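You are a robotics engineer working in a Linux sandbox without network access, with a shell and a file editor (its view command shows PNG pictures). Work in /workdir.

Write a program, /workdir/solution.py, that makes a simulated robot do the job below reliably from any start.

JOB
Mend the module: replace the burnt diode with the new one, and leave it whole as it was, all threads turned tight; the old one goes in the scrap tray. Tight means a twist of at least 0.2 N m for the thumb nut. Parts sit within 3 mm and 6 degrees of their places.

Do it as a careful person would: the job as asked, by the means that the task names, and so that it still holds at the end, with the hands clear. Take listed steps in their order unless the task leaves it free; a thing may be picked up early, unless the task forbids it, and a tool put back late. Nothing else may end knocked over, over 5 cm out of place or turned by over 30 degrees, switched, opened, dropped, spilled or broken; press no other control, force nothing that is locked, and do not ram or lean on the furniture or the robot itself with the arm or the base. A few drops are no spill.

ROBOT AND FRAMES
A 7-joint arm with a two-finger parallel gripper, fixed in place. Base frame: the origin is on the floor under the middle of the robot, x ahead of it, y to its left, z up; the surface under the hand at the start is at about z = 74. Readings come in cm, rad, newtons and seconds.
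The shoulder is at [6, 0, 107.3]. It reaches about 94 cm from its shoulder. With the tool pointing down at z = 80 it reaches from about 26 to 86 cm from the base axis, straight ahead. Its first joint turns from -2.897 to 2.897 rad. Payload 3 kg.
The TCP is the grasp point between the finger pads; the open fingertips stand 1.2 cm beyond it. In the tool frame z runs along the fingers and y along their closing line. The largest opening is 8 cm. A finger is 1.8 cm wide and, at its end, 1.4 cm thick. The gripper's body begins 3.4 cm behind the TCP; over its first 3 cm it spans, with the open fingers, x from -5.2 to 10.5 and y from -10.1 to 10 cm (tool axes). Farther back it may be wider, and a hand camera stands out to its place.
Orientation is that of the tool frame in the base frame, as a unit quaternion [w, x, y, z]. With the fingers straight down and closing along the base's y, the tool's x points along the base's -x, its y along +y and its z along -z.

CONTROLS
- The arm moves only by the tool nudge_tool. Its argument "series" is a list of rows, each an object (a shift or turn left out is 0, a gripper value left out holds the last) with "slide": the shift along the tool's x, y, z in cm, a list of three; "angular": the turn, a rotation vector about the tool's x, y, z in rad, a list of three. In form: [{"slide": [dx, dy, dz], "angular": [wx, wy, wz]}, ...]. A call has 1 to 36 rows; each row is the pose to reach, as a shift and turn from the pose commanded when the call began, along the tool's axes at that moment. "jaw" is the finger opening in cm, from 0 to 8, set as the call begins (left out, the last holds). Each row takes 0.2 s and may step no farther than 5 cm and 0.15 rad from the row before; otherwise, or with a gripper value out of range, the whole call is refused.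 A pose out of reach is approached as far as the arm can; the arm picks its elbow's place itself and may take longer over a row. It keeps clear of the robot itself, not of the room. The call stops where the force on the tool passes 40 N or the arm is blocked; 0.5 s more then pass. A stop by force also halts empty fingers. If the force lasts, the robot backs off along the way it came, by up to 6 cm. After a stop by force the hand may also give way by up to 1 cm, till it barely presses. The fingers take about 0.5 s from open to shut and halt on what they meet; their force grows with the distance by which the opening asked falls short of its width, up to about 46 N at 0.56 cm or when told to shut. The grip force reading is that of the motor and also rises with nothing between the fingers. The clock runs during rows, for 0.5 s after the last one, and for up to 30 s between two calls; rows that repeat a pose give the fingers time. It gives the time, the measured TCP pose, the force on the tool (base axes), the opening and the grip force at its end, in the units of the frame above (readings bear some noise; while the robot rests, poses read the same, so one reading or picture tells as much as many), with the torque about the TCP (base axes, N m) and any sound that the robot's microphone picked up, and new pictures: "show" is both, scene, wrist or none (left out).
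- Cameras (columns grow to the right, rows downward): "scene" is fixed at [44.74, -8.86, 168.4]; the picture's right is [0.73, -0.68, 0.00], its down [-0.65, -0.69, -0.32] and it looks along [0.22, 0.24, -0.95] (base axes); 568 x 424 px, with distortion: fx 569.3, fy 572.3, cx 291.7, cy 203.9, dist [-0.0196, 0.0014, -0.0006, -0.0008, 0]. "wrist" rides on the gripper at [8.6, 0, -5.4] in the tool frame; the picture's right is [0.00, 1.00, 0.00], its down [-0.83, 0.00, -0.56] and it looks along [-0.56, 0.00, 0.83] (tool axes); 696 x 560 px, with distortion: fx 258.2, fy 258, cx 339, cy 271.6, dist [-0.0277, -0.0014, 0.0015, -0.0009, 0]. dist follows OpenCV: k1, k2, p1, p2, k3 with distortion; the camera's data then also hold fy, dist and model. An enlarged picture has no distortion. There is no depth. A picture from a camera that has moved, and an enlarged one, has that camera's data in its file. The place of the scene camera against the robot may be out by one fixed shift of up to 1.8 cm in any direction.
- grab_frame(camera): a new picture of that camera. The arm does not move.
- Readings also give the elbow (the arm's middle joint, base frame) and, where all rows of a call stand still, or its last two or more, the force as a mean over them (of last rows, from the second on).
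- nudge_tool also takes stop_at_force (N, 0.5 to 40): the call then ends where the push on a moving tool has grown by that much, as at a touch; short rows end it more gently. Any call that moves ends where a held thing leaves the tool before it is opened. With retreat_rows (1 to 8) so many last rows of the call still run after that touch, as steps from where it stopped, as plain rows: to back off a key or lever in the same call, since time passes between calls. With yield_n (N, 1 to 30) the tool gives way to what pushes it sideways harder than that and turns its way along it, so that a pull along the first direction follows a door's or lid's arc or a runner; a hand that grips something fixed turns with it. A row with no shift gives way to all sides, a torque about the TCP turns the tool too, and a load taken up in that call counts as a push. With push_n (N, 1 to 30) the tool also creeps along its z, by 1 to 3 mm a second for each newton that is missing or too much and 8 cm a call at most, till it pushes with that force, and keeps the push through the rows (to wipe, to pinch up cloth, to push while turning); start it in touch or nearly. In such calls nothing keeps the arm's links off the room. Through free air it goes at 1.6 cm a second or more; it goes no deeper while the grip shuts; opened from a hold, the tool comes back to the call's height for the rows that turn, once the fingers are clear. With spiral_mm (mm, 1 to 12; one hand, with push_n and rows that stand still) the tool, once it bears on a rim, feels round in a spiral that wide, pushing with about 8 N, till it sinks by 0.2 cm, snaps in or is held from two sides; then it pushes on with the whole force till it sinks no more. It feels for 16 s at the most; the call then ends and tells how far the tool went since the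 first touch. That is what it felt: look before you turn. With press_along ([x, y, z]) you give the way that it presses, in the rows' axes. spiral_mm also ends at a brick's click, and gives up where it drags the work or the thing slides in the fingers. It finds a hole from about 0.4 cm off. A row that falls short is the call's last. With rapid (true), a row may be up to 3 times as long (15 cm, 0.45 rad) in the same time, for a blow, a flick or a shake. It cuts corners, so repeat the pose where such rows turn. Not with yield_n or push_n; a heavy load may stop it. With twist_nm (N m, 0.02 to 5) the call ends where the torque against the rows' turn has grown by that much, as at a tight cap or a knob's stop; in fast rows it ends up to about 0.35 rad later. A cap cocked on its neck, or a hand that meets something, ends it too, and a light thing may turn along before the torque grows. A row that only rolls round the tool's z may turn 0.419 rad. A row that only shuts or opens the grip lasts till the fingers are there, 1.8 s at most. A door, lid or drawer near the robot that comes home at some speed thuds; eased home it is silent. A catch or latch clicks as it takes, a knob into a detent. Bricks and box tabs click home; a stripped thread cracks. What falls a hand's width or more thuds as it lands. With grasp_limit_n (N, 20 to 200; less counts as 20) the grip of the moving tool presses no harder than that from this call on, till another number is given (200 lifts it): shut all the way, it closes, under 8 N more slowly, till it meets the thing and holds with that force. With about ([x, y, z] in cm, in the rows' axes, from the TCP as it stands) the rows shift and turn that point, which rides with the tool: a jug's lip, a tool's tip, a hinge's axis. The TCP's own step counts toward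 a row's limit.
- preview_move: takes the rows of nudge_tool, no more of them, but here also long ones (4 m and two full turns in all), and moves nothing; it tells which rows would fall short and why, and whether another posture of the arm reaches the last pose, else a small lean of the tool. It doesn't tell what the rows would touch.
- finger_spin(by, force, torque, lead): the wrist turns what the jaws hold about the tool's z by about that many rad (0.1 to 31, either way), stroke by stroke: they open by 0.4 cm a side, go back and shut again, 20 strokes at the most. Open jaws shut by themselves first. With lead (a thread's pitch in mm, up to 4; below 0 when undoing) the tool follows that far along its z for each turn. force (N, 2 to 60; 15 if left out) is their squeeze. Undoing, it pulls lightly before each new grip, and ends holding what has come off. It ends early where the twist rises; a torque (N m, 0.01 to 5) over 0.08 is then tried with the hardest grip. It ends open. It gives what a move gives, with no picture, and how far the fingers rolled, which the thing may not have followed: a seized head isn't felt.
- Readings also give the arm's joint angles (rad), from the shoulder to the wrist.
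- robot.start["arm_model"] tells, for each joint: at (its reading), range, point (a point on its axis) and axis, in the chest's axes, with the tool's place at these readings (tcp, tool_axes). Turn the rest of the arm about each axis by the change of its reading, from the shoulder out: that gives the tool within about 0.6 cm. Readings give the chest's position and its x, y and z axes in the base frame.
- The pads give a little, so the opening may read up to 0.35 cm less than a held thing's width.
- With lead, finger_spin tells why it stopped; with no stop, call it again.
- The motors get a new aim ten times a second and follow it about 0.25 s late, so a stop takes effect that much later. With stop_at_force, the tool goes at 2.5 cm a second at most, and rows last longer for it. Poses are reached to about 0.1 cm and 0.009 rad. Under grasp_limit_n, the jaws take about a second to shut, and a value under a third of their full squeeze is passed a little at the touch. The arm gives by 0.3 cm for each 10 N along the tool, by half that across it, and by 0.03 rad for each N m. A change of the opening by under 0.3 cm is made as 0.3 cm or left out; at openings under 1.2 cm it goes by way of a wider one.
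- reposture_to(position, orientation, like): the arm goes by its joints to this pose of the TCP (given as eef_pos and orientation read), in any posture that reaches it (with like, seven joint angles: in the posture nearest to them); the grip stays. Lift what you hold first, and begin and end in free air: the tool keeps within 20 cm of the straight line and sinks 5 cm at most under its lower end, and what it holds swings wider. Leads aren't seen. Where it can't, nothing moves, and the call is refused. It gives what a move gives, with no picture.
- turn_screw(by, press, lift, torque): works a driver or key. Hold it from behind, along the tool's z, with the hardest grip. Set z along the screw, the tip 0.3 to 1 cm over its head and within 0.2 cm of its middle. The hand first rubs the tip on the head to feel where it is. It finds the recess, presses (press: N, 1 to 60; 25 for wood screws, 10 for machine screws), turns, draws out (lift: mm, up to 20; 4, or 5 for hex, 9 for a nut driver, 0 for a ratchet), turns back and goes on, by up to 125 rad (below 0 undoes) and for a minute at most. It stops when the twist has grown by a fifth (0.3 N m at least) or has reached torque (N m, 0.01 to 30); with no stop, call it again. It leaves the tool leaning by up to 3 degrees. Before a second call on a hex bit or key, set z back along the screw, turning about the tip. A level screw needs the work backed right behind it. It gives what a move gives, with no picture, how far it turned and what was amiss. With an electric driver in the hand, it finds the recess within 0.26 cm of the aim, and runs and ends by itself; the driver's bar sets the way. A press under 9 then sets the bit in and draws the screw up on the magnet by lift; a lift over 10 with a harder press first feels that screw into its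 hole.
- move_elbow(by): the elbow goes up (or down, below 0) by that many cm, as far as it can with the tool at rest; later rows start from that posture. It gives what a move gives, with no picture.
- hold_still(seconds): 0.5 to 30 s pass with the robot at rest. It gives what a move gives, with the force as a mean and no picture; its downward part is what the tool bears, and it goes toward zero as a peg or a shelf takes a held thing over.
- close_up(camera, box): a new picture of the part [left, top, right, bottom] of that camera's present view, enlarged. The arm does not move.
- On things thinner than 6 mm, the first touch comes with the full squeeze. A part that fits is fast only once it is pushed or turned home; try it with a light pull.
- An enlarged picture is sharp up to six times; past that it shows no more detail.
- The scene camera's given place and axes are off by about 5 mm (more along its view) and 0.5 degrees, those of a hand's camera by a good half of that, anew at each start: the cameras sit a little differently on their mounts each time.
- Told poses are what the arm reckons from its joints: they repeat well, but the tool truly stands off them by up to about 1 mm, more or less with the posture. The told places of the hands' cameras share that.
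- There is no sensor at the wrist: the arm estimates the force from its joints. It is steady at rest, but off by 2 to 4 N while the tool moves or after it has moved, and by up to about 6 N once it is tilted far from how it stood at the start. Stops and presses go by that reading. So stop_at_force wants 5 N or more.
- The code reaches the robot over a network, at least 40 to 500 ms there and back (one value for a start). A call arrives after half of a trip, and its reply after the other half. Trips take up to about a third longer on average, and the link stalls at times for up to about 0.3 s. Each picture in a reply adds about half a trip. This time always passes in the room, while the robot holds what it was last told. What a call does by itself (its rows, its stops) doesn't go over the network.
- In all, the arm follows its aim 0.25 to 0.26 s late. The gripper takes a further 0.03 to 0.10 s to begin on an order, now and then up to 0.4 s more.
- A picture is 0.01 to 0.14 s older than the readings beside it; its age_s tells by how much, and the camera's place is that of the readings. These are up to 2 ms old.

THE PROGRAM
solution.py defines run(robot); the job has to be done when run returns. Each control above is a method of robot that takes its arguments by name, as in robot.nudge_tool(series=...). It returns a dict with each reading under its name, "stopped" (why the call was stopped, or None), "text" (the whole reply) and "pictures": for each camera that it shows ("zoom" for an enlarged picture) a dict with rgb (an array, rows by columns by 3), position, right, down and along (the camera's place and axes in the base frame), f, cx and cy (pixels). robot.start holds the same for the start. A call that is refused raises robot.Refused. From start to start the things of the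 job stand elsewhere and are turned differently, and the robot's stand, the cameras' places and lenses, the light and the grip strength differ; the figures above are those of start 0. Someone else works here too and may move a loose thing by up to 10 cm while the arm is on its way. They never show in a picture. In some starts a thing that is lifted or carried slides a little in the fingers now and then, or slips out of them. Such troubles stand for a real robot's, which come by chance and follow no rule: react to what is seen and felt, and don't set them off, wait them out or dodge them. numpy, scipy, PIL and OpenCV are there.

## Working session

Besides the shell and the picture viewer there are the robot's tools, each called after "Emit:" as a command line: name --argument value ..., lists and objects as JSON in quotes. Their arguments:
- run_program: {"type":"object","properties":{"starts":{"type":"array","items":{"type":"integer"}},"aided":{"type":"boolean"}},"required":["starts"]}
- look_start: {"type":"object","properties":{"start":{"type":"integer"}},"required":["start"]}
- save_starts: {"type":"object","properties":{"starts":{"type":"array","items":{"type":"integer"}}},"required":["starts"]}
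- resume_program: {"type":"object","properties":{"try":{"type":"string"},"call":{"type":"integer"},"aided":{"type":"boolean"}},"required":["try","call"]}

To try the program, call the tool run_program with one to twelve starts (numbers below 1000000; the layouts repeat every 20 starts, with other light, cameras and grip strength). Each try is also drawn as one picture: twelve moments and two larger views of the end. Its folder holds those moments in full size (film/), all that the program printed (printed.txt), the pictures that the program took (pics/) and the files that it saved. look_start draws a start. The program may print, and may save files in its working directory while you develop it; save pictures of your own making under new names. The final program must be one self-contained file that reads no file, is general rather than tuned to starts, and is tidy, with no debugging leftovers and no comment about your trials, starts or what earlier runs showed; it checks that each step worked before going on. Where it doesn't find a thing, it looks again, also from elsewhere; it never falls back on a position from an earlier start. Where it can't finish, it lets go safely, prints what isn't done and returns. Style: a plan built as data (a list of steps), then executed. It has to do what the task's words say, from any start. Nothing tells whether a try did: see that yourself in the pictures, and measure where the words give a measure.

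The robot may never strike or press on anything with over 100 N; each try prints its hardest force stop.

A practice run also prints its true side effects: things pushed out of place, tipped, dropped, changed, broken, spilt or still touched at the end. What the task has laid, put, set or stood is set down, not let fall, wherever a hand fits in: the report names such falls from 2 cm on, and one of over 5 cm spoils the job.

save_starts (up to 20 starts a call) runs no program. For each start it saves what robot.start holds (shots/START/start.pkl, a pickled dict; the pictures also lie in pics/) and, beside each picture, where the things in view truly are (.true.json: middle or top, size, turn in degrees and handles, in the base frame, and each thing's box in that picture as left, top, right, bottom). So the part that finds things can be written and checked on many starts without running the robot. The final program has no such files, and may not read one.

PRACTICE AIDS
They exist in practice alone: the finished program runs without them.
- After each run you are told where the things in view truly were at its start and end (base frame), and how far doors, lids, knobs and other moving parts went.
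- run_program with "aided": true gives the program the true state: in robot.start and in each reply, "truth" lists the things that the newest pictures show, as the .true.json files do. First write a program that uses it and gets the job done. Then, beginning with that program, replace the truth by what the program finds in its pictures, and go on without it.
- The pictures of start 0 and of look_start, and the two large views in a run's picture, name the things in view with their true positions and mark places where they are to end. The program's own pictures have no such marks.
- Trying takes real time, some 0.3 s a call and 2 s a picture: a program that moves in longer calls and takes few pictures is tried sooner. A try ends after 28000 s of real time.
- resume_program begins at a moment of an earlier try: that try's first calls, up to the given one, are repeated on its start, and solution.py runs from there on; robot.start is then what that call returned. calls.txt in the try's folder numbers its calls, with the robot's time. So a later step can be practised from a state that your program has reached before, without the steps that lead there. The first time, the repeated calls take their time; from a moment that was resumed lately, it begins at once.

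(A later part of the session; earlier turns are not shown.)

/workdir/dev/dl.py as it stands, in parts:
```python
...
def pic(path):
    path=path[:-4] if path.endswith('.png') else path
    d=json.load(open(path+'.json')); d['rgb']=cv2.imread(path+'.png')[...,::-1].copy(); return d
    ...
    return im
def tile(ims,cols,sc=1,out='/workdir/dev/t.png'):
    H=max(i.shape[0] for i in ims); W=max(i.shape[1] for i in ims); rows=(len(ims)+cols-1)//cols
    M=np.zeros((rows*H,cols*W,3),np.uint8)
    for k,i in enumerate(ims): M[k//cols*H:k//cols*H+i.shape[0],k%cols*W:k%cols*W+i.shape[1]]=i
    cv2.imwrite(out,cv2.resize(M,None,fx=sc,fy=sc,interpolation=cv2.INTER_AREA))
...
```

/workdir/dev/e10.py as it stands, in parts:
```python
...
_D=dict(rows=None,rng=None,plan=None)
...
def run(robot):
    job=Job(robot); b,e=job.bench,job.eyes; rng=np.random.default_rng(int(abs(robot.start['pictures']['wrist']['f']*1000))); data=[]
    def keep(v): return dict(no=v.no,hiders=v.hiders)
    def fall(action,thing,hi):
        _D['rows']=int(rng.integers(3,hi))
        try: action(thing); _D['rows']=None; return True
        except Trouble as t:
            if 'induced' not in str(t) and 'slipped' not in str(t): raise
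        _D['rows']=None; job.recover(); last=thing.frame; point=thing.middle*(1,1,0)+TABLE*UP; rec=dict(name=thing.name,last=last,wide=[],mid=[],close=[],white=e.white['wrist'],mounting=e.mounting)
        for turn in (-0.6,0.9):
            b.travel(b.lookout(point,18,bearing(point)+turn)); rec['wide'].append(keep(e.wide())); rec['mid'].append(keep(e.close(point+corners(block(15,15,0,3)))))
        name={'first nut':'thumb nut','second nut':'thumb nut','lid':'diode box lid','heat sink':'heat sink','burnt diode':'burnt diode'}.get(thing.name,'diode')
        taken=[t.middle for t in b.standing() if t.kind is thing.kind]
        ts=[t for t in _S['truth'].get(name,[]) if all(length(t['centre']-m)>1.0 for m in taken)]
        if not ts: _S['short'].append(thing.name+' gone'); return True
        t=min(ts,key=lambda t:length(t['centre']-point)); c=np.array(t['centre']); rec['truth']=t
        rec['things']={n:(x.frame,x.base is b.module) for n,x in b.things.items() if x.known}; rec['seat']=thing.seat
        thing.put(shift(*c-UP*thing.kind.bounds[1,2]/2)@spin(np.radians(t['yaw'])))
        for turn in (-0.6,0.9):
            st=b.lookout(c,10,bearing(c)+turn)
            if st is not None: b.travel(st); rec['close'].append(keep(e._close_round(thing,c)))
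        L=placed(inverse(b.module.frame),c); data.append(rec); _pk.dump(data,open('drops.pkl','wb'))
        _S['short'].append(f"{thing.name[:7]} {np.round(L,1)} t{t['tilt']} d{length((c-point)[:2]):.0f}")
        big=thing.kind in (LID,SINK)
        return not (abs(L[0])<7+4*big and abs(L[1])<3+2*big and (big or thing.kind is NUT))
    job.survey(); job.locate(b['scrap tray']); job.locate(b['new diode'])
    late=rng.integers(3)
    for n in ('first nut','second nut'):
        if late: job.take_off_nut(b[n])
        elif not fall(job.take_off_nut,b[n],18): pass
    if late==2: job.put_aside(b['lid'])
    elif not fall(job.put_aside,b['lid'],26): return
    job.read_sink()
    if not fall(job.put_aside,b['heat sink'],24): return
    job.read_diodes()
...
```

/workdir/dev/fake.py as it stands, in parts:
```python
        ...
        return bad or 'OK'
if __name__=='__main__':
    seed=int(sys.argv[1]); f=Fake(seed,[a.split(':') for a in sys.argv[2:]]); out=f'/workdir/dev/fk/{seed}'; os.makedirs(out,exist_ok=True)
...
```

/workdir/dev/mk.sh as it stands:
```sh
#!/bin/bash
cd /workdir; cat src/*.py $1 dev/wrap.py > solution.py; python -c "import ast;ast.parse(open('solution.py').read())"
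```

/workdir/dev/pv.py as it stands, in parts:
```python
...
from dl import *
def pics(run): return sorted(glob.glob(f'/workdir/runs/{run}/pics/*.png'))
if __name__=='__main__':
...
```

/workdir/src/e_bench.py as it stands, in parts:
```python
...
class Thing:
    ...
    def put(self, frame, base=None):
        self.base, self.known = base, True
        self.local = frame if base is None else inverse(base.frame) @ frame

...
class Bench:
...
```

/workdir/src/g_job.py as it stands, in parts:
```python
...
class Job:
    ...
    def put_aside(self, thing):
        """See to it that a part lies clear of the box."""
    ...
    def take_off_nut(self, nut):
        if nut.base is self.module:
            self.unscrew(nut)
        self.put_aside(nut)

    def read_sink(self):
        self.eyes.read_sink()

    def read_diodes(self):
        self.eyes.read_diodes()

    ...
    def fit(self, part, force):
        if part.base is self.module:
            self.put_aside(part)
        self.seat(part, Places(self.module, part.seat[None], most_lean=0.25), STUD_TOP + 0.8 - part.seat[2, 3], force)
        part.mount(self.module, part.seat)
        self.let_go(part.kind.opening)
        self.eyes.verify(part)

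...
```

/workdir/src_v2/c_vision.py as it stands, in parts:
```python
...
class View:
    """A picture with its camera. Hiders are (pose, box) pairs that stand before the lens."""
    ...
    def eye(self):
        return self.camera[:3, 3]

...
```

Emit:
run_program --starts '[0,1,2,3,4,6,7,8,9,10,11,13]' --aided true

```text
start 0: the program ran to its end; ended at 297 s after 133 calls; force stops 0; side effects: none; picture: runs/019_start0/film.png
truly, at the start (base frame, cm): upturned module middle [63.1, 10.0, 77.1], turned -84.0 degrees; diode box lid middle [63.1, 10.0, 77.8], turned -84.0 degrees; diode middle [70.5, 41.1, 75.3], turned -135.0 degrees; thumb nut middle [62.6, 14.9, 80.1], turned -84.0 degrees; thumb nut middle [63.7, 5.0, 80.1], turned -84.0 degrees; scrap tray top [63.8, -17.2, 74.4], turned -90.0 degrees; scrap tray middle [63.8, -17.2, 75.4], turned -90.0 degrees
truly, at the end (base frame, cm): upturned module middle [62.9, 10.2, 77.1], turned -84.0 degrees; heat sink middle [63.0, 10.2, 78.4], turned -84.0 degrees; diode box lid middle [63.0, 10.1, 77.8], turned -84.0 degrees; diode middle [70.5, 41.1, 75.3], turned -135.0 degrees; thumb nut middle [62.4, 15.2, 80.7], turned 174.0 degrees; thumb nut middle [63.2, -1.0, 75.3], turned -102.0 degrees; scrap tray top [63.8, -17.2, 74.4], turned -90.0 degrees; diode holder middle [65.8, 32.8, 74.8], turned -90.0 degrees; scrap tray middle [63.8, -17.2, 75.4], turned -90.0 degrees; leaflet middle [93.7, 8.8, 87.3], turned -92.0 degrees
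first n [-5.   0.   6.7] t0 d0
second  [11.1 -0.9  1.3] t180 d4
lid [0.1 0.  3.8] t0 d0
297s : END cpu 9s

start 1: the program ran to its end; ended at 295 s after 131 calls; force stops 0; side effects: none; picture: runs/019_start1/film.png
truly, at the start (base frame, cm): upturned module middle [33.3, 59.3, 77.1], turned -43.0 degrees; diode box lid middle [33.3, 59.3, 77.8], turned -43.0 degrees; diode middle [0.9, 63.3, 75.3], turned -71.0 degrees; thumb nut middle [29.6, 62.7, 80.1], turned -43.0 degrees; thumb nut middle [36.9, 55.9, 80.1], turned -43.0 degrees; scrap tray top [50.2, 40.0, 74.4], turned -45.0 degrees
truly, at the end (base frame, cm): upturned module middle [33.1, 59.3, 77.1], turned -43.0 degrees; diode box lid middle [33.1, 59.4, 77.8], turned -43.0 degrees; diode middle [0.9, 63.3, 75.3], turned -71.0 degrees; thumb nut middle [30.2, 61.7, 80.7], turned -143.0 degrees; thumb nut middle [40.8, 51.4, 75.3], turned -61.0 degrees; leaflet middle [47.6, 80.4, 87.3], turned -41.0 degrees; diode holder middle [16.2, 76.8, 74.8], turned -45.0 degrees; scrap tray middle [50.2, 40.0, 75.4], turned -45.0 degrees
first n [-3.7 -0.4  6.7] t90 d0
second  [10.9 -0.7  1.3] t180 d3
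lid [-0.1 -0.   3.8] t0 d0
294s : END cpu 8s

start 2: the program ran to its end; ended at 333 s after 130 calls; force stops 0; side effects: none; picture: runs/019_start2/film.png
truly, at the start (base frame, cm): upturned module middle [36.6, 55.3, 77.1], turned -49.0 degrees; diode box lid middle [36.6, 55.3, 77.8], turned -49.0 degrees; diode middle [17.4, 71.7, 75.3], turned -33.0 degrees; thumb nut middle [33.3, 59.0, 80.1], turned -49.0 degrees; thumb nut middle [39.9, 51.5, 80.1], turned -49.0 degrees; scrap tray top [57.3, 40.0, 74.4], turned -45.0 degrees
truly, at the end (base frame, cm): upturned module middle [36.4, 55.1, 77.1], turned -49.0 degrees; diode box lid middle [36.4, 55.1, 77.8], turned -49.0 degrees; diode middle [17.4, 71.7, 75.3], turned -33.0 degrees; thumb nut middle [33.1, 58.9, 80.7], turned 9.0 degrees; thumb nut middle [43.2, 46.5, 75.3], turned -44.0 degrees; diode holder middle [23.3, 76.8, 74.8], turned -45.0 degrees; scrap tray middle [57.3, 40.0, 75.4], turned -45.0 degrees; leaflet middle [64.0, 72.4, 87.3], turned -59.0 degrees
first n [-5.  -0.   6.7] t0 d0
second  [11.  -0.6  1.3] t180 d3
lid [-0.  -0.   3.8] t0 d0
332s : END cpu 7s

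start 3: the program ran to its end; ended at 304 s after 131 calls; force stops 0; side effects: none; picture: runs/019_start3/film.png
truly, at the start (base frame, cm): upturned module middle [38.8, 43.2, 77.1], turned -45.0 degrees; diode box lid middle [38.8, 43.2, 77.8], turned -45.0 degrees; diode middle [29.7, 72.5, 75.3], turned 159.0 degrees; thumb nut middle [35.2, 46.7, 80.1], turned -45.0 degrees; thumb nut middle [42.3, 39.7, 80.1], turned -45.0 degrees; scrap tray top [60.8, 29.4, 74.4], turned -45.0 degrees; scrap tray middle [60.8, 29.4, 75.4], turned -45.0 degrees
truly, at the end (base frame, cm): upturned module middle [38.6, 43.4, 77.1], turned -45.0 degrees; diode box lid middle [38.6, 43.4, 77.8], turned -45.0 degrees; diode middle [29.7, 72.5, 75.3], turned 159.0 degrees; thumb nut middle [35.0, 46.9, 80.7], turned -165.0 degrees; thumb nut middle [47.4, 33.8, 75.3], turned -63.0 degrees; scrap tray top [60.8, 29.4, 74.4], turned -45.0 degrees; diode holder middle [26.8, 66.2, 74.8], turned -45.0 degrees; scrap tray middle [60.8, 29.4, 75.4], turned -45.0 degrees; leaflet middle [65.5, 68.4, 87.3], turned -49.0 degrees
first n [-5.   0.   6.7] t0 d0
second  [13.1 -0.6  1.3] t180 d5
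lid [0.  0.  3.8] t0 d0
303s : END cpu 7s

start 4: the program ran to its end; ended at 341 s after 131 calls; force stops 0; side effects: none; picture: runs/019_start4/film.png
truly, at the start (base frame, cm): upturned module middle [36.4, 58.4, 77.1], turned -45.0 degrees; diode box lid middle [36.4, 58.4, 77.8], turned -45.0 degrees; diode middle [20.8, 83.5, 75.3], turned -160.0 degrees; thumb nut middle [32.9, 61.9, 80.1], turned -45.0 degrees; thumb nut middle [40.0, 54.9, 80.1], turned -45.0 degrees; scrap tray top [60.8, 43.6, 74.4], turned -45.0 degrees
truly, at the end (base frame, cm): upturned module middle [36.2, 58.5, 77.1], turned -45.0 degrees; diode box lid middle [36.2, 58.5, 77.8], turned -45.0 degrees; diode middle [20.8, 83.5, 75.3], turned -160.0 degrees; thumb nut middle [23.8, 58.4, 75.3], turned 25.0 degrees; thumb nut middle [38.3, 54.2, 80.1], turned 92.0 degrees; scrap tray top [60.8, 43.6, 74.4], turned -45.0 degrees; diode holder middle [26.9, 80.3, 74.8], turned -45.0 degrees; scrap tray middle [60.8, 43.6, 75.4], turned -45.0 degrees; leaflet middle [70.9, 73.8, 87.3], turned -33.0 degrees
first n [-8.8 -8.9  1.3] t180 d9
second  [ 4.5 -1.6  6.3] t10 d1
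lid [ 0.  -0.   3.8] t0 d0
340s : END cpu 7s

start 6: the program ran to its end; ended at 303 s after 132 calls; force stops 0; side effects: none; picture: runs/019_start6/film.png
truly, at the start (base frame, cm): upturned module middle [43.0, 57.3, 77.1], turned -47.0 degrees; diode box lid middle [43.0, 57.3, 77.8], turned -47.0 degrees; diode middle [24.2, 80.4, 75.3], turned 157.0 degrees; thumb nut middle [39.5, 61.0, 80.1], turned -47.0 degrees; thumb nut middle [46.4, 53.7, 80.1], turned -47.0 degrees; scrap tray top [64.3, 40.0, 74.4], turned -45.0 degrees
truly, at the end (base frame, cm): upturned module middle [42.8, 57.1, 77.1], turned -46.0 degrees; diode box lid middle [42.8, 57.1, 77.8], turned -46.0 degrees; diode middle [24.2, 80.4, 75.3], turned 157.0 degrees; thumb nut middle [39.4, 60.7, 80.7], turned -159.0 degrees; thumb nut middle [44.5, 47.5, 75.9], turned 40.0 degrees; scrap tray top [64.3, 40.0, 74.4], turned -45.0 degrees; diode holder middle [30.4, 76.8, 74.8], turned -45.0 degrees; scrap tray middle [64.3, 40.0, 75.4], turned -45.0 degrees; leaflet middle [72.2, 73.2, 87.3], turned -35.0 degrees
first n [-5.   0.1  6.7] t0 d0
second  [ 8.1 -5.3  1.9] t90 d5
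lid [-0.  -0.   3.8] t0 d0
303s : END cpu 8s

start 7: the program ran to its end; ended at 347 s after 131 calls; force stops 0; side effects: none; picture: runs/019_start7/film.png
truly, at the start (base frame, cm): upturned module middle [61.2, 19.4, 77.1], turned -92.0 degrees; diode box lid middle [61.2, 19.4, 77.8], turned -92.0 degrees; diode middle [78.2, 51.6, 75.3], turned -159.0 degrees; thumb nut middle [61.3, 24.4, 80.1], turned -92.0 degrees; thumb nut middle [61.0, 14.4, 80.1], turned -92.0 degrees; scrap tray top [63.8, -7.2, 74.4], turned -90.0 degrees; diode holder middle [65.8, 42.8, 74.8], turned -90.0 degrees
truly, at the end (base frame, cm): upturned module middle [61.1, 19.5, 77.1], turned -92.0 degrees; heat sink middle [61.0, 19.4, 78.4], turned -92.0 degrees; diode box lid middle [61.1, 19.4, 77.8], turned -91.0 degrees; diode middle [78.2, 51.6, 75.3], turned -159.0 degrees; thumb nut middle [61.2, 24.5, 80.7], turned 160.0 degrees; thumb nut middle [60.1, 9.1, 75.3], turned 79.0 degrees; leaflet middle [88.2, 18.0, 87.3], turned -84.0 degrees; diode holder middle [65.8, 42.8, 74.8], turned -90.0 degrees
first n [-5.   0.   6.7] t0 d1
second  [10.4 -0.7  1.3] t180 d3
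lid [ 0.1 -0.1  3.8] t0 d0
346s : END cpu 8s

start 8: the program ran to its end; ended at 321 s after 131 calls; force stops 0; side effects: none; picture: runs/019_start8/film.png
truly, at the start (base frame, cm): upturned module middle [31.2, 49.5, 77.1], turned -52.0 degrees; diode box lid middle [31.2, 49.5, 77.8], turned -52.0 degrees; diode middle [37.6, 68.7, 75.3], turned 134.0 degrees; thumb nut middle [28.2, 53.4, 80.1], turned -52.0 degrees; thumb nut middle [34.3, 45.5, 80.1], turned -52.0 degrees; scrap tray top [53.7, 36.5, 74.4], turned -45.0 degrees; scrap tray middle [53.7, 36.5, 75.4], turned -45.0 degrees
truly, at the end (base frame, cm): upturned module middle [30.9, 49.4, 77.1], turned -52.0 degrees; diode box lid middle [30.9, 49.5, 77.8], turned -52.0 degrees; diode middle [37.6, 68.7, 75.3], turned 134.0 degrees; thumb nut middle [27.8, 53.4, 80.7], turned 179.0 degrees; thumb nut middle [38.3, 39.7, 75.3], turned -44.0 degrees; scrap tray top [53.7, 36.5, 74.4], turned -45.0 degrees; diode holder middle [19.8, 73.3, 74.8], turned -45.0 degrees; scrap tray middle [53.7, 36.5, 75.4], turned -45.0 degrees; leaflet middle [63.4, 72.4, 87.3], turned -41.0 degrees
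first n [-5.  -0.   6.7] t0 d1
second  [12.2 -0.2  1.3] t180 d5
lid [0.  0.  3.8] t0 d0
321s : END cpu 8s

start 9: the program ran to its end; ended at 330 s after 133 calls; force stops 0; side effects: none; picture: runs/019_start9/film.png
truly, at the start (base frame, cm): upturned module middle [41.7, 47.3, 77.1], turned -41.0 degrees; diode box lid middle [41.7, 47.3, 77.8], turned -41.0 degrees; diode middle [26.2, 61.3, 75.3], turned -100.0 degrees; thumb nut middle [37.9, 50.6, 80.1], turned -41.0 degrees; thumb nut middle [45.5, 44.0, 80.1], turned -41.0 degrees; scrap tray top [64.3, 33.0, 74.4], turned -45.0 degrees; scrap tray middle [64.3, 33.0, 75.4], turned -45.0 degrees
truly, at the end (base frame, cm): upturned module middle [41.7, 47.4, 77.1], turned -41.0 degrees; diode box lid middle [41.7, 47.4, 77.8], turned -41.0 degrees; diode middle [26.2, 61.3, 75.3], turned -100.0 degrees; thumb nut middle [39.1, 50.5, 80.5], turned -143.0 degrees; thumb nut middle [51.1, 38.9, 75.3], turned -24.0 degrees; scrap tray top [64.3, 33.0, 74.4], turned -45.0 degrees; diode holder middle [30.4, 69.7, 74.8], turned -45.0 degrees; scrap tray middle [64.3, 33.0, 75.4], turned -45.0 degrees; leaflet middle [64.2, 69.3, 87.3], turned -64.0 degrees
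first n [-4.1  0.3  6.5] t47 d1
second  [12.7 -0.3  1.3] t180 d5
lid [ 0.1 -0.   3.8] t0 d0
330s : END cpu 8s

start 10: the program ran to its end; ended at 332 s after 131 calls; force stops 0; side effects: none; picture: runs/019_start10/film.png
truly, at the start (base frame, cm): upturned module middle [68.3, 18.3, 77.1], turned -88.0 degrees; diode box lid middle [68.3, 18.3, 77.8], turned -88.0 degrees; diode middle [78.5, 46.9, 75.3], turned -4.0 degrees; thumb nut middle [68.1, 23.3, 80.1], turned -88.0 degrees; thumb nut middle [68.5, 13.3, 80.1], turned -88.0 degrees; scrap tray top [68.8, -7.2, 74.4], turned -90.0 degrees; diode holder middle [70.8, 42.8, 74.8], turned -90.0 degrees
truly, at the end (base frame, cm): upturned module middle [68.3, 18.3, 77.1], turned -87.0 degrees; diode box lid middle [68.3, 18.4, 77.8], turned -88.0 degrees; diode middle [78.5, 46.9, 75.3], turned -4.0 degrees; thumb nut middle [63.2, 21.6, 75.3], turned 99.0 degrees; thumb nut middle [66.7, 13.1, 80.1], turned 117.0 degrees; scrap tray top [68.8, -7.2, 74.4], turned -90.0 degrees; diode holder middle [70.8, 42.8, 74.8], turned -90.0 degrees; leaflet middle [95.9, 25.2, 87.3], turned -88.0 degrees; scrap tray middle [68.8, -7.2, 75.4], turned -90.0 degrees
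first n [-5.1 -0.   6.7] t0 d0
second  [ 5.5 -1.7  6.1] t0 d1
lid [-0.3 -0.1  3.8] t0 d0
331s : END cpu 8s

start 11: the program ran to its end; ended at 330 s after 130 calls; force stops 0; side effects: none; picture: runs/019_start11/film.png
truly, at the start (base frame, cm): upturned module middle [22.9, 55.3, 77.1], turned -47.0 degrees; diode box lid middle [22.9, 55.3, 77.8], turned -47.0 degrees; diode middle [6.4, 67.4, 75.3], turned 141.0 degrees; thumb nut middle [19.5, 58.9, 80.1], turned -47.0 degrees; thumb nut middle [26.3, 51.6, 80.1], turned -47.0 degrees; scrap tray top [43.1, 40.0, 74.4], turned -45.0 degrees; diode holder middle [9.2, 76.8, 74.8], turned -45.0 degrees
truly, at the end (base frame, cm): upturned module middle [23.0, 55.1, 77.1], turned -47.0 degrees; diode box lid middle [23.0, 55.1, 77.8], turned -47.0 degrees; diode middle [6.4, 67.4, 75.3], turned 141.0 degrees; thumb nut middle [18.7, 57.9, 80.7], turned 133.0 degrees; thumb nut middle [25.7, 50.0, 80.1], turned 149.0 degrees; scrap tray top [43.1, 40.0, 74.4], turned -45.0 degrees; scrap tray middle [43.1, 40.0, 75.4], turned -45.0 degrees; diode holder middle [9.2, 76.8, 74.8], turned -45.0 degrees; leaflet middle [43.4, 76.5, 87.3], turned -51.0 degrees
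first n [-5.  -0.9  6.5] t50 d1
second  [ 5.5 -1.7  6.1] t0 d0
lid [-0.1  0.   3.8] t0 d0
330s : END cpu 8s

start 13: the program ran to its end; ended at 285 s after 130 calls; force stops 0; side effects: none; picture: runs/019_start13/film.png
truly, at the start (base frame, cm): upturned module middle [35.3, 49.5, 77.1], turned -48.0 degrees; diode box lid middle [35.3, 49.5, 77.8], turned -48.0 degrees; diode middle [18.6, 74.7, 75.3], turned -13.0 degrees; thumb nut middle [32.0, 53.2, 80.1], turned -48.0 degrees; thumb nut middle [38.7, 45.7, 80.1], turned -48.0 degrees; scrap tray top [57.3, 33.0, 74.4], turned -45.0 degrees; scrap tray middle [57.3, 33.0, 75.4], turned -45.0 degrees; leaflet middle [45.3, 75.2, 87.3], turned -44.0 degrees
truly, at the end (base frame, cm): upturned module middle [35.1, 49.4, 77.1], turned -48.0 degrees; diode box lid middle [35.2, 49.4, 77.8], turned -48.0 degrees; diode middle [18.6, 74.7, 75.3], turned -13.0 degrees; thumb nut middle [31.7, 53.1, 80.7], turned -145.0 degrees; thumb nut middle [42.8, 40.3, 75.3], turned -100.0 degrees; scrap tray top [57.3, 33.0, 74.4], turned -45.0 degrees; diode holder middle [23.3, 69.7, 74.8], turned -45.0 degrees; leaflet middle [45.3, 75.2, 87.3], turned -44.0 degrees; scrap tray middle [57.3, 33.0, 75.4], turned -45.0 degrees
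first n [-5.   0.   6.7] t0 d1
second  [12.  -0.6  1.3] t180 d4
lid [ 0.  -0.   3.8] t0 d0
285s : END cpu 8s
```

```bash
cd /workdir && python - <<'E'
s=open('dev/e10.py').read()
s=s.replace("int(abs(robot.start['pictures']['wrist']['f']*1000))","int(abs(sum(robot.start['eef_pos'])*1000))")
s=s.replace("def fall(action,thing,hi):\n        _D['rows']=int(rng.integers(3,hi))","def fall(action,thing,lo,hi):\n        _D['rows']=int(rng.integers(lo,hi))")
i=s.index("    late=rng.integers(3)")
s=s[:i]+"""    for n in ('first nut','second nut'): job.take_off_nut(b[n])
    if rng.random()<.3: job.put_aside(b['lid'])
    elif not fall(job.put_aside,b['lid'],11,24): return
    job.read_sink()
    if not fall(job.put_aside,b['heat sink'],10,24): return
    job.read_diodes()
    for n in ('burnt diode','sound diode','other sound diode'): fall(job.scrap,b[n],4,22)
    fall(lambda t:job.fit(t,24),b['new diode'],4,34)
"""
open('dev/e10.py','w').write(s)
E
dev/mk.sh dev/e10.py
```

```text
(no output)
```

Emit:
run_program --starts '[0,1,2,3,4,6,7,8,9,10,11,13]' --aided true

```text
start 0: the program ran to its end; ended at 233 s after 88 calls; force stops 0; side effects: none; picture: runs/020_start0/film.png
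truly, at the start (base frame, cm): upturned module middle [63.1, 10.0, 77.1], turned -84.0 degrees; diode box lid middle [63.1, 10.0, 77.8], turned -84.0 degrees; diode middle [70.5, 41.1, 75.3], turned -135.0 degrees; thumb nut middle [62.6, 14.9, 80.1], turned -84.0 degrees; thumb nut middle [63.7, 5.0, 80.1], turned -84.0 degrees; scrap tray top [63.8, -17.2, 74.4], turned -90.0 degrees; scrap tray middle [63.8, -17.2, 75.4], turned -90.0 degrees
truly, at the end (base frame, cm): upturned module middle [63.0, 10.1, 77.1], turned -83.0 degrees; diode box lid middle [63.0, 10.1, 77.8], turned -83.0 degrees; diode middle [70.5, 41.1, 75.3], turned -135.0 degrees; thumb nut middle [56.8, 20.4, 75.3], turned -85.0 degrees; thumb nut middle [59.3, 5.7, 75.3], turned -17.0 degrees; scrap tray top [63.8, -17.2, 74.4], turned -90.0 degrees; scrap tray middle [63.8, -17.2, 75.4], turned -90.0 degrees; diode holder middle [65.8, 32.8, 74.8], turned -90.0 degrees; leaflet middle [93.7, 8.8, 87.3], turned -92.0 degrees
233s : CRASH goal @ inverse(thing.local))
    ~~~~~~~~~~~~~~~~~^^^^^^^^^^^^^^^^^^^^^^^^^^^^^^^^^^^^^^^^^^^^^^^
  File "solution.py", line 1027, in travel
    if not self.arm.follow(rows + [target], **jaw):
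           ~~~~~~~~~~~~~~~^^^^^^^^^^^^^^^^^^^^^^^^
  File "solution.py", line 1860, in _dfollow
    return _follow(self,tools,**options)
  File "solution.py", line 803, in follow
    self._send(steps, **options)
    ~~~~~~~~~~^^^^^^^^^^^^^^^^^^
  File "solution.py", line 796, in _send
    return self._order(self.robot.nudge_tool, self.aim @ pose(*steps[-1]), series=series, **options)
           ~~~~~~~~~~~^^^^^^^^^^^^^^^^^^^^^^^^^^^^^^^^^^^^^^^^^^^^^^^^^^^^^^^^^^^^^^^^^^^^^^^^^^^^^^
  File "solution.py", line 1960, in _order
    r=_ord(self,control,aim,**k)
  File "solution.py", line 790, in _order
    raise Trouble("it slipped out of the fingers")
<run_path>.Trouble: it slipped out of the fingers

233s : END cpu 8s

start 1: the program ran to its end; ended at 309 s after 130 calls; force stops 0; side effects: none; picture: runs/020_start1/film.png
truly, at the start (base frame, cm): upturned module middle [33.3, 59.3, 77.1], turned -43.0 degrees; diode box lid middle [33.3, 59.3, 77.8], turned -43.0 degrees; diode middle [0.9, 63.3, 75.3], turned -71.0 degrees; thumb nut middle [29.6, 62.7, 80.1], turned -43.0 degrees; thumb nut middle [36.9, 55.9, 80.1], turned -43.0 degrees; scrap tray top [50.2, 40.0, 74.4], turned -45.0 degrees
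truly, at the end (base frame, cm): upturned module middle [33.1, 59.4, 77.1], turned -43.0 degrees; heat sink middle [32.1, 54.6, 76.1], turned -43.0 degrees; diode box lid middle [20.0, 46.4, 75.6], turned -43.0 degrees; diode middle [31.1, 61.3, 76.5], turned -43.0 degrees; diode middle [0.9, 63.3, 75.3], turned -71.0 degrees; diode middle [35.1, 57.6, 76.5], turned -43.0 degrees; thumb nut middle [20.7, 62.3, 75.3], turned 63.0 degrees; thumb nut middle [31.7, 51.9, 75.3], turned -15.0 degrees; burnt diode middle [33.1, 59.4, 76.5], turned -43.0 degrees; scrap tray top [50.2, 40.0, 74.4], turned -45.0 degrees; scrap tray middle [50.2, 40.0, 75.4], turned -45.0 degrees; diode holder middle [16.2, 76.8, 74.8], turned -45.0 degrees; leaflet middle [47.6, 80.4, 87.3], turned -41.0 degrees
heat si [ 2.6 -4.2  2.1] t90 d3
308s : END cpu 10s

start 2: the program ran to its end; ended at 537 s after 238 calls; force stops 0; side effects: none; picture: runs/020_start2/film.png
truly, at the start (base frame, cm): upturned module middle [36.6, 55.3, 77.1], turned -49.0 degrees; diode box lid middle [36.6, 55.3, 77.8], turned -49.0 degrees; diode middle [17.4, 71.7, 75.3], turned -33.0 degrees; thumb nut middle [33.3, 59.0, 80.1], turned -49.0 degrees; thumb nut middle [39.9, 51.5, 80.1], turned -49.0 degrees; scrap tray top [57.3, 40.0, 74.4], turned -45.0 degrees
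truly, at the end (base frame, cm): upturned module middle [36.3, 54.9, 77.1], turned -49.0 degrees; heat sink middle [26.7, 56.0, 76.7], turned -49.0 degrees; diode box lid middle [46.1, 39.5, 77.4], turned -51.0 degrees; diode middle [41.1, 59.8, 75.2], turned 160.0 degrees; diode middle [14.1, 64.2, 74.6], turned -49.0 degrees; diode middle [42.0, 47.4, 75.2], turned -62.0 degrees; thumb nut middle [42.4, 44.9, 75.3], turned 14.0 degrees; burnt diode middle [35.7, 54.1, 76.6], turned -28.0 degrees; scrap tray top [57.3, 40.0, 74.4], turned -45.0 degrees; diode holder middle [23.3, 76.8, 74.8], turned -45.0 degrees
lid [18.  -2.6  3.4] t15 d3
heat si [-7.  -6.5  2.7] t0 d4
burnt d [ 0.3 -0.9  2.6] t83 d1
sound d [-0.6  6.9  1.2] t90 d9
other s [ 9.4 -0.6  1.2] t90 d6
new dio [-21.5 -10.6   0.6] t90 d2
536s : END cpu 13s

start 3: the program ran to its end; ended at 484 s after 222 calls; force stops 0; side effects: none; picture: runs/020_start3/film.png
truly, at the start (base frame, cm): upturned module middle [38.8, 43.2, 77.1], turned -45.0 degrees; diode box lid middle [38.8, 43.2, 77.8], turned -45.0 degrees; diode middle [29.7, 72.5, 75.3], turned 159.0 degrees; thumb nut middle [35.2, 46.7, 80.1], turned -45.0 degrees; thumb nut middle [42.3, 39.7, 80.1], turned -45.0 degrees; scrap tray top [60.8, 29.4, 74.4], turned -45.0 degrees; scrap tray middle [60.8, 29.4, 75.4], turned -45.0 degrees
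truly, at the end (base frame, cm): upturned module middle [38.6, 43.3, 77.1], turned -44.0 degrees; heat sink middle [39.6, 34.7, 75.2], turned -1.0 degrees; diode box lid middle [17.8, 57.1, 75.6], turned -134.0 degrees; diode middle [35.7, 44.2, 76.5], turned -45.0 degrees; diode middle [37.7, 44.9, 76.7], turned -44.0 degrees; diode middle [53.4, 40.3, 75.9], turned 80.0 degrees; thumb nut middle [41.1, 31.4, 75.3], turned 2.0 degrees; thumb nut middle [34.8, 38.0, 75.3], turned -28.0 degrees; burnt diode middle [48.7, 34.8, 75.2], turned -69.0 degrees; scrap tray top [60.8, 29.4, 74.4], turned -45.0 degrees; diode holder middle [26.8, 66.2, 74.8], turned -45.0 degrees; scrap tray middle [60.8, 29.4, 75.4], turned -45.0 degrees; leaflet middle [65.5, 68.4, 87.3], turned -49.0 degrees
heat si [ 6.8 -5.3  1.2] t180 d5
burnt d [13.2  1.1  1.2] t90 d5
sound d [-2.5 -1.4  2.5] t74 d1
other s [12.7  8.3  1.9] t180 d7
new dio [-1.7  0.5  2.7] t51 d2
483s : END cpu 11s

start 4: the program ran to its end; ended at 312 s after 113 calls; force stops 0; side effects: none; picture: runs/020_start4/film.png
truly, at the start (base frame, cm): upturned module middle [36.4, 58.4, 77.1], turned -45.0 degrees; diode box lid middle [36.4, 58.4, 77.8], turned -45.0 degrees; diode middle [20.8, 83.5, 75.3], turned -160.0 degrees; thumb nut middle [32.9, 61.9, 80.1], turned -45.0 degrees; thumb nut middle [40.0, 54.9, 80.1], turned -45.0 degrees; scrap tray top [60.8, 43.6, 74.4], turned -45.0 degrees
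truly, at the end (base frame, cm): upturned module middle [36.3, 58.4, 77.1], turned -45.0 degrees; heat sink middle [36.3, 58.4, 78.4], turned -45.0 degrees; diode box lid middle [39.3, 48.8, 78.7], turned -72.0 degrees; diode middle [20.8, 83.5, 75.3], turned -160.0 degrees; thumb nut middle [23.9, 61.7, 75.3], turned 36.0 degrees; thumb nut middle [43.1, 48.9, 75.3], turned 7.0 degrees; scrap tray top [60.8, 43.6, 74.4], turned -45.0 degrees; scrap tray middle [60.8, 43.6, 75.4], turned -45.0 degrees; diode holder middle [26.9, 80.3, 74.8], turned -45.0 degrees; leaflet middle [70.9, 73.8, 87.3], turned -33.0 degrees
lid [ 9.1 -4.5  4.7] t22 d4
311s : END cpu 8s

start 6: the program ran to its end; ended at 284 s after 114 calls; force stops 0; side effects: none; picture: runs/020_start6/film.png
truly, at the start (base frame, cm): upturned module middle [43.0, 57.3, 77.1], turned -47.0 degrees; diode box lid middle [43.0, 57.3, 77.8], turned -47.0 degrees; diode middle [24.2, 80.4, 75.3], turned 157.0 degrees; thumb nut middle [39.5, 61.0, 80.1], turned -47.0 degrees; thumb nut middle [46.4, 53.7, 80.1], turned -47.0 degrees; scrap tray top [64.3, 40.0, 74.4], turned -45.0 degrees
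truly, at the end (base frame, cm): upturned module middle [42.8, 57.1, 77.1], turned -47.0 degrees; heat sink middle [42.8, 57.1, 78.4], turned -47.0 degrees; diode box lid middle [42.6, 50.8, 79.0], turned -45.0 degrees; diode middle [24.2, 80.4, 75.3], turned 157.0 degrees; thumb nut middle [46.0, 44.4, 75.3], turned 17.0 degrees; thumb nut middle [36.8, 54.2, 75.3], turned -45.0 degrees; scrap tray top [64.3, 40.0, 74.4], turned -45.0 degrees; scrap tray middle [64.3, 40.0, 75.4], turned -45.0 degrees; diode holder middle [30.4, 76.8, 74.8], turned -45.0 degrees; leaflet middle [72.2, 73.2, 87.3], turned -35.0 degrees
lid [ 4.5 -4.4  5. ] t33 d4
284s : END cpu 8s

start 7: the program ran to its end; ended at 308 s after 112 calls; force stops 0; side effects: none; picture: runs/020_start7/film.png
truly, at the start (base frame, cm): upturned module middle [61.2, 19.4, 77.1], turned -92.0 degrees; diode box lid middle [61.2, 19.4, 77.8], turned -92.0 degrees; diode middle [78.2, 51.6, 75.3], turned -159.0 degrees; thumb nut middle [61.3, 24.4, 80.1], turned -92.0 degrees; thumb nut middle [61.0, 14.4, 80.1], turned -92.0 degrees; scrap tray top [63.8, -7.2, 74.4], turned -90.0 degrees; diode holder middle [65.8, 42.8, 74.8], turned -90.0 degrees
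truly, at the end (base frame, cm): upturned module middle [61.2, 19.4, 77.1], turned -92.0 degrees; heat sink middle [61.3, 19.4, 78.4], turned -92.0 degrees; diode box lid middle [61.1, 12.8, 78.7], turned -113.0 degrees; diode middle [78.2, 51.6, 75.3], turned -159.0 degrees; thumb nut middle [54.2, 8.2, 75.3], turned 151.0 degrees; thumb nut middle [55.3, 30.6, 75.3], turned 14.0 degrees; scrap tray middle [63.8, -7.2, 75.4], turned -90.0 degrees; leaflet middle [88.2, 18.0, 87.3], turned -84.0 degrees; diode holder middle [65.8, 42.8, 74.8], turned -90.0 degrees
lid [6.6 0.2 4.7] t27 d5
307s : END cpu 8s

start 8: the program ran to its end; ended at 135 s after 53 calls; force stops 0; side effects: none; picture: runs/020_start8/film.png
truly, at the start (base frame, cm): upturned module middle [31.2, 49.5, 77.1], turned -52.0 degrees; diode box lid middle [31.2, 49.5, 77.8], turned -52.0 degrees; diode middle [37.6, 68.7, 75.3], turned 134.0 degrees; thumb nut middle [28.2, 53.4, 80.1], turned -52.0 degrees; thumb nut middle [34.3, 45.5, 80.1], turned -52.0 degrees; scrap tray top [53.7, 36.5, 74.4], turned -45.0 degrees; scrap tray middle [53.7, 36.5, 75.4], turned -45.0 degrees
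truly, at the end (base frame, cm): upturned module middle [31.1, 49.5, 77.1], turned -52.0 degrees; diode box lid middle [31.1, 49.5, 77.8], turned -52.0 degrees; diode middle [37.6, 68.7, 75.3], turned 134.0 degrees; thumb nut middle [28.0, 53.4, 80.7], turned -169.0 degrees; thumb nut middle [34.2, 45.5, 80.1], turned -52.0 degrees; scrap tray top [53.7, 36.5, 74.4], turned -45.0 degrees; diode holder middle [19.8, 73.3, 74.8], turned -45.0 degrees; scrap tray middle [53.7, 36.5, 75.4], turned -45.0 degrees; leaflet middle [63.4, 72.4, 87.3], turned -41.0 degrees
135s : CRASH ion.py", line 825, in move
    if max(gap(self.aim, target)) > 0.002 and not self.follow(eased(self.line_to(target), step) + [target]):
                                                  ~~~~~~~~~~~^^^^^^^^^^^^^^^^^^^^^^^^^^^^^^^^^^^^^^^^^^^^^^
  File "solution.py", line 1860, in _dfollow
    return _follow(self,tools,**options)
  File "solution.py", line 803, in follow
    self._send(steps, **options)
    ~~~~~~~~~~^^^^^^^^^^^^^^^^^^
  File "solution.py", line 796, in _send
    return self._order(self.robot.nudge_tool, self.aim @ pose(*steps[-1]), series=series, **options)
           ~~~~~~~~~~~^^^^^^^^^^^^^^^^^^^^^^^^^^^^^^^^^^^^^^^^^^^^^^^^^^^^^^^^^^^^^^^^^^^^^^^^^^^^^^
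  File "solution.py", line 1960, in _order
    r=_ord(self,control,aim,**k)
  File "solution.py", line 790, in _order
    raise Trouble("it slipped out of the fingers")
<run_path>.Trouble: it slipped out of the fingers

135s : END cpu 7s

start 9: the program ran to its end; ended at 307 s after 115 calls; force stops 0; side effects: none; picture: runs/020_start9/film.png
truly, at the start (base frame, cm): upturned module middle [41.7, 47.3, 77.1], turned -41.0 degrees; diode box lid middle [41.7, 47.3, 77.8], turned -41.0 degrees; diode middle [26.2, 61.3, 75.3], turned -100.0 degrees; thumb nut middle [37.9, 50.6, 80.1], turned -41.0 degrees; thumb nut middle [45.5, 44.0, 80.1], turned -41.0 degrees; scrap tray top [64.3, 33.0, 74.4], turned -45.0 degrees; scrap tray middle [64.3, 33.0, 75.4], turned -45.0 degrees
truly, at the end (base frame, cm): upturned module middle [41.5, 47.5, 77.1], turned -41.0 degrees; heat sink middle [41.5, 47.4, 78.4], turned -40.0 degrees; diode box lid middle [46.5, 40.3, 78.4], turned -65.0 degrees; diode middle [26.2, 61.3, 75.3], turned -100.0 degrees; thumb nut middle [33.6, 45.8, 75.3], turned -13.0 degrees; thumb nut middle [40.4, 39.9, 75.3], turned -12.0 degrees; scrap tray top [64.3, 33.0, 74.4], turned -45.0 degrees; scrap tray middle [64.3, 33.0, 75.4], turned -45.0 degrees; leaflet middle [64.2, 69.3, 87.3], turned -64.0 degrees; diode holder middle [30.4, 69.7, 74.8], turned -45.0 degrees
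lid [ 8.5 -2.2  4.4] t19 d3
306s : END cpu 8s

start 10: the program ran to its end; ended at 371 s after 144 calls; force stops 0; side effects: none; picture: runs/020_start10/film.png
truly, at the start (base frame, cm): upturned module middle [68.3, 18.3, 77.1], turned -88.0 degrees; diode box lid middle [68.3, 18.3, 77.8], turned -88.0 degrees; diode middle [78.5, 46.9, 75.3], turned -4.0 degrees; thumb nut middle [68.1, 23.3, 80.1], turned -88.0 degrees; thumb nut middle [68.5, 13.3, 80.1], turned -88.0 degrees; scrap tray top [68.8, -7.2, 74.4], turned -90.0 degrees; diode holder middle [70.8, 42.8, 74.8], turned -90.0 degrees
truly, at the end (base frame, cm): upturned module middle [68.3, 18.4, 77.1], turned -87.0 degrees; heat sink middle [62.7, 18.3, 79.0], turned -88.0 degrees; diode box lid middle [61.2, 17.2, 77.0], turned -88.0 degrees; diode middle [68.2, 21.1, 76.5], turned -87.0 degrees; diode middle [78.5, 46.9, 75.3], turned -4.0 degrees; diode middle [68.4, 15.7, 76.5], turned -87.0 degrees; thumb nut middle [62.9, 29.2, 75.3], turned -101.0 degrees; thumb nut middle [62.2, 9.5, 75.3], turned -29.0 degrees; burnt diode middle [68.3, 18.4, 76.5], turned -87.0 degrees; scrap tray top [68.8, -7.2, 74.4], turned -90.0 degrees; diode holder middle [70.8, 42.8, 74.8], turned -90.0 degrees; leaflet middle [95.9, 25.2, 87.3], turned -88.0 degrees; scrap tray middle [68.8, -7.2, 75.4], turned -90.0 degrees
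lid [ 0.7 -7.3  3. ] t6 d4
heat si [-0.3 -5.7  5. ] t6 d4
370s : CRASH Traceback (most recent call last):
  File "solution.py", line 1969, in run
    try: _run(_Rec(robot))
         ~~~~^^^^^^^^^^^^^
  File "solution.py", line 1893, in run
    job.read_diodes()
    ~~~~~~~~~~~~~~~^^
  File "solution.py", line 1727, in read_diodes
    self.eyes.read_diodes()
    ~~~~~~~~~~~~~~~~~~~~~^^
  File "solution.py", line 1378, in read_diodes
    raise Trouble("no diode stands out as burnt")
<run_path>.Trouble: no diode stands out as burnt

370s : END cpu 10s

start 11: the program ran to its end; ended at 356 s after 139 calls; force stops 0; side effects: none; picture: runs/020_start11/film.png
truly, at the start (base frame, cm): upturned module middle [22.9, 55.3, 77.1], turned -47.0 degrees; diode box lid middle [22.9, 55.3, 77.8], turned -47.0 degrees; diode middle [6.4, 67.4, 75.3], turned 141.0 degrees; thumb nut middle [19.5, 58.9, 80.1], turned -47.0 degrees; thumb nut middle [26.3, 51.6, 80.1], turned -47.0 degrees; scrap tray top [43.1, 40.0, 74.4], turned -45.0 degrees; diode holder middle [9.2, 76.8, 74.8], turned -45.0 degrees
truly, at the end (base frame, cm): upturned module middle [23.0, 55.1, 77.1], turned -47.0 degrees; heat sink middle [18.7, 54.2, 76.1], turned -47.0 degrees; diode box lid middle [29.1, 43.3, 77.7], turned -41.0 degrees; diode middle [21.2, 57.1, 76.5], turned -47.0 degrees; diode middle [6.4, 67.4, 75.3], turned 141.0 degrees; diode middle [24.9, 53.1, 76.5], turned -47.0 degrees; thumb nut middle [26.1, 42.2, 75.3], turned 5.0 degrees; thumb nut middle [34.9, 50.6, 75.3], turned 46.0 degrees; burnt diode middle [23.0, 55.1, 76.5], turned -47.0 degrees; scrap tray top [43.1, 40.0, 74.4], turned -45.0 degrees; diode holder middle [9.2, 76.8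, 74.8], turned -45.0 degrees; scrap tray middle [43.1, 40.0, 75.4], turned -45.0 degrees; leaflet middle [43.4, 76.5, 87.3], turned -51.0 degrees
lid [12.6 -3.6  3.7] t1 d4
heat si [-2.4 -3.8  2.1] t90 d3
355s : END cpu 10s

start 13: the program ran to its end; ended at 319 s after 130 calls; force stops 0; side effects: none; picture: runs/020_start13/film.png
truly, at the start (base frame, cm): upturned module middle [35.3, 49.5, 77.1], turned -48.0 degrees; diode box lid middle [35.3, 49.5, 77.8], turned -48.0 degrees; diode middle [18.6, 74.7, 75.3], turned -13.0 degrees; thumb nut middle [32.0, 53.2, 80.1], turned -48.0 degrees; thumb nut middle [38.7, 45.7, 80.1], turned -48.0 degrees; scrap tray top [57.3, 33.0, 74.4], turned -45.0 degrees; scrap tray middle [57.3, 33.0, 75.4], turned -45.0 degrees; leaflet middle [45.3, 75.2, 87.3], turned -44.0 degrees
truly, at the end (base frame, cm): upturned module middle [35.1, 49.3, 77.1], turned -48.0 degrees; heat sink middle [32.2, 47.2, 76.1], turned -48.0 degrees; diode box lid middle [44.0, 25.6, 75.6], turned -138.0 degrees; diode middle [33.3, 51.3, 76.5], turned -48.0 degrees; diode middle [18.6, 74.7, 75.3], turned -13.0 degrees; diode middle [36.9, 47.3, 76.5], turned -48.0 degrees; thumb nut middle [24.1, 52.1, 75.3], turned 148.0 degrees; thumb nut middle [29.8, 45.1, 75.3], turned -29.0 degrees; burnt diode middle [35.1, 49.3, 76.5], turned -48.0 degrees; scrap tray top [57.3, 33.0, 74.4], turned -45.0 degrees; diode holder middle [23.3, 69.7, 74.8], turned -45.0 degrees; leaflet middle [45.3, 75.2, 87.3], turned -44.0 degrees; scrap tray middle [57.3, 33.0, 75.4], turned -45.0 degrees
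heat si [-0.4 -3.5  2.1] t90 d3
319s : END cpu 10s
```

```bash
cd /workdir && cat > dev/dd.py <<'E'
import sys; sys.path.insert(0,'/workdir/dev')
from dl import *
def drops(pattern='0[12][09]_*'):
    out=[]
    for f in sorted(glob.glob(f'/workdir/runs/{pattern}/drops.pkl')):
        run=os.path.dirname(f); P=sorted(glob.glob(run+'/pics/*.png'))
        for r in pickle.load(open(f,'rb')): r['run']=run; r['P']=P; r['id']=run[-12:].split('/')[-1].replace('start','')+' '+r['name']; out.append(r)
    return out
def views(r,k): return [View(pic(r['P'][v['no']]),r['white'],r['mounting'],v['hiders']) for v in r[k]]
class A: frame=np.eye(4); opening=8
def bench_of(r):
    b=Bench(A()); b.module.put(r['things']['module'][0])
    for n,(T,m) in r['things'].items():
        if n!='module': b[n].put(T,b.module if m else None)
    t=b[r['name']]; t.local=r['last']; t.seat=r['seat']; return b,t
if __name__=='__main__':
    D=drops('020*'); ims=[]
    for r in D:
        im=cv2.imread(r['P'][r[sys.argv[1]][0]['no']]); im=(255*(im/255)**0.75).astype(np.uint8); cv2.putText(im,r['id'],(5,35),0,1.2,(0,0,255),3); ims.append(im)
    tile(ims,6,0.36)
E
python dev/dd.py close
```

```text
(no output)
```

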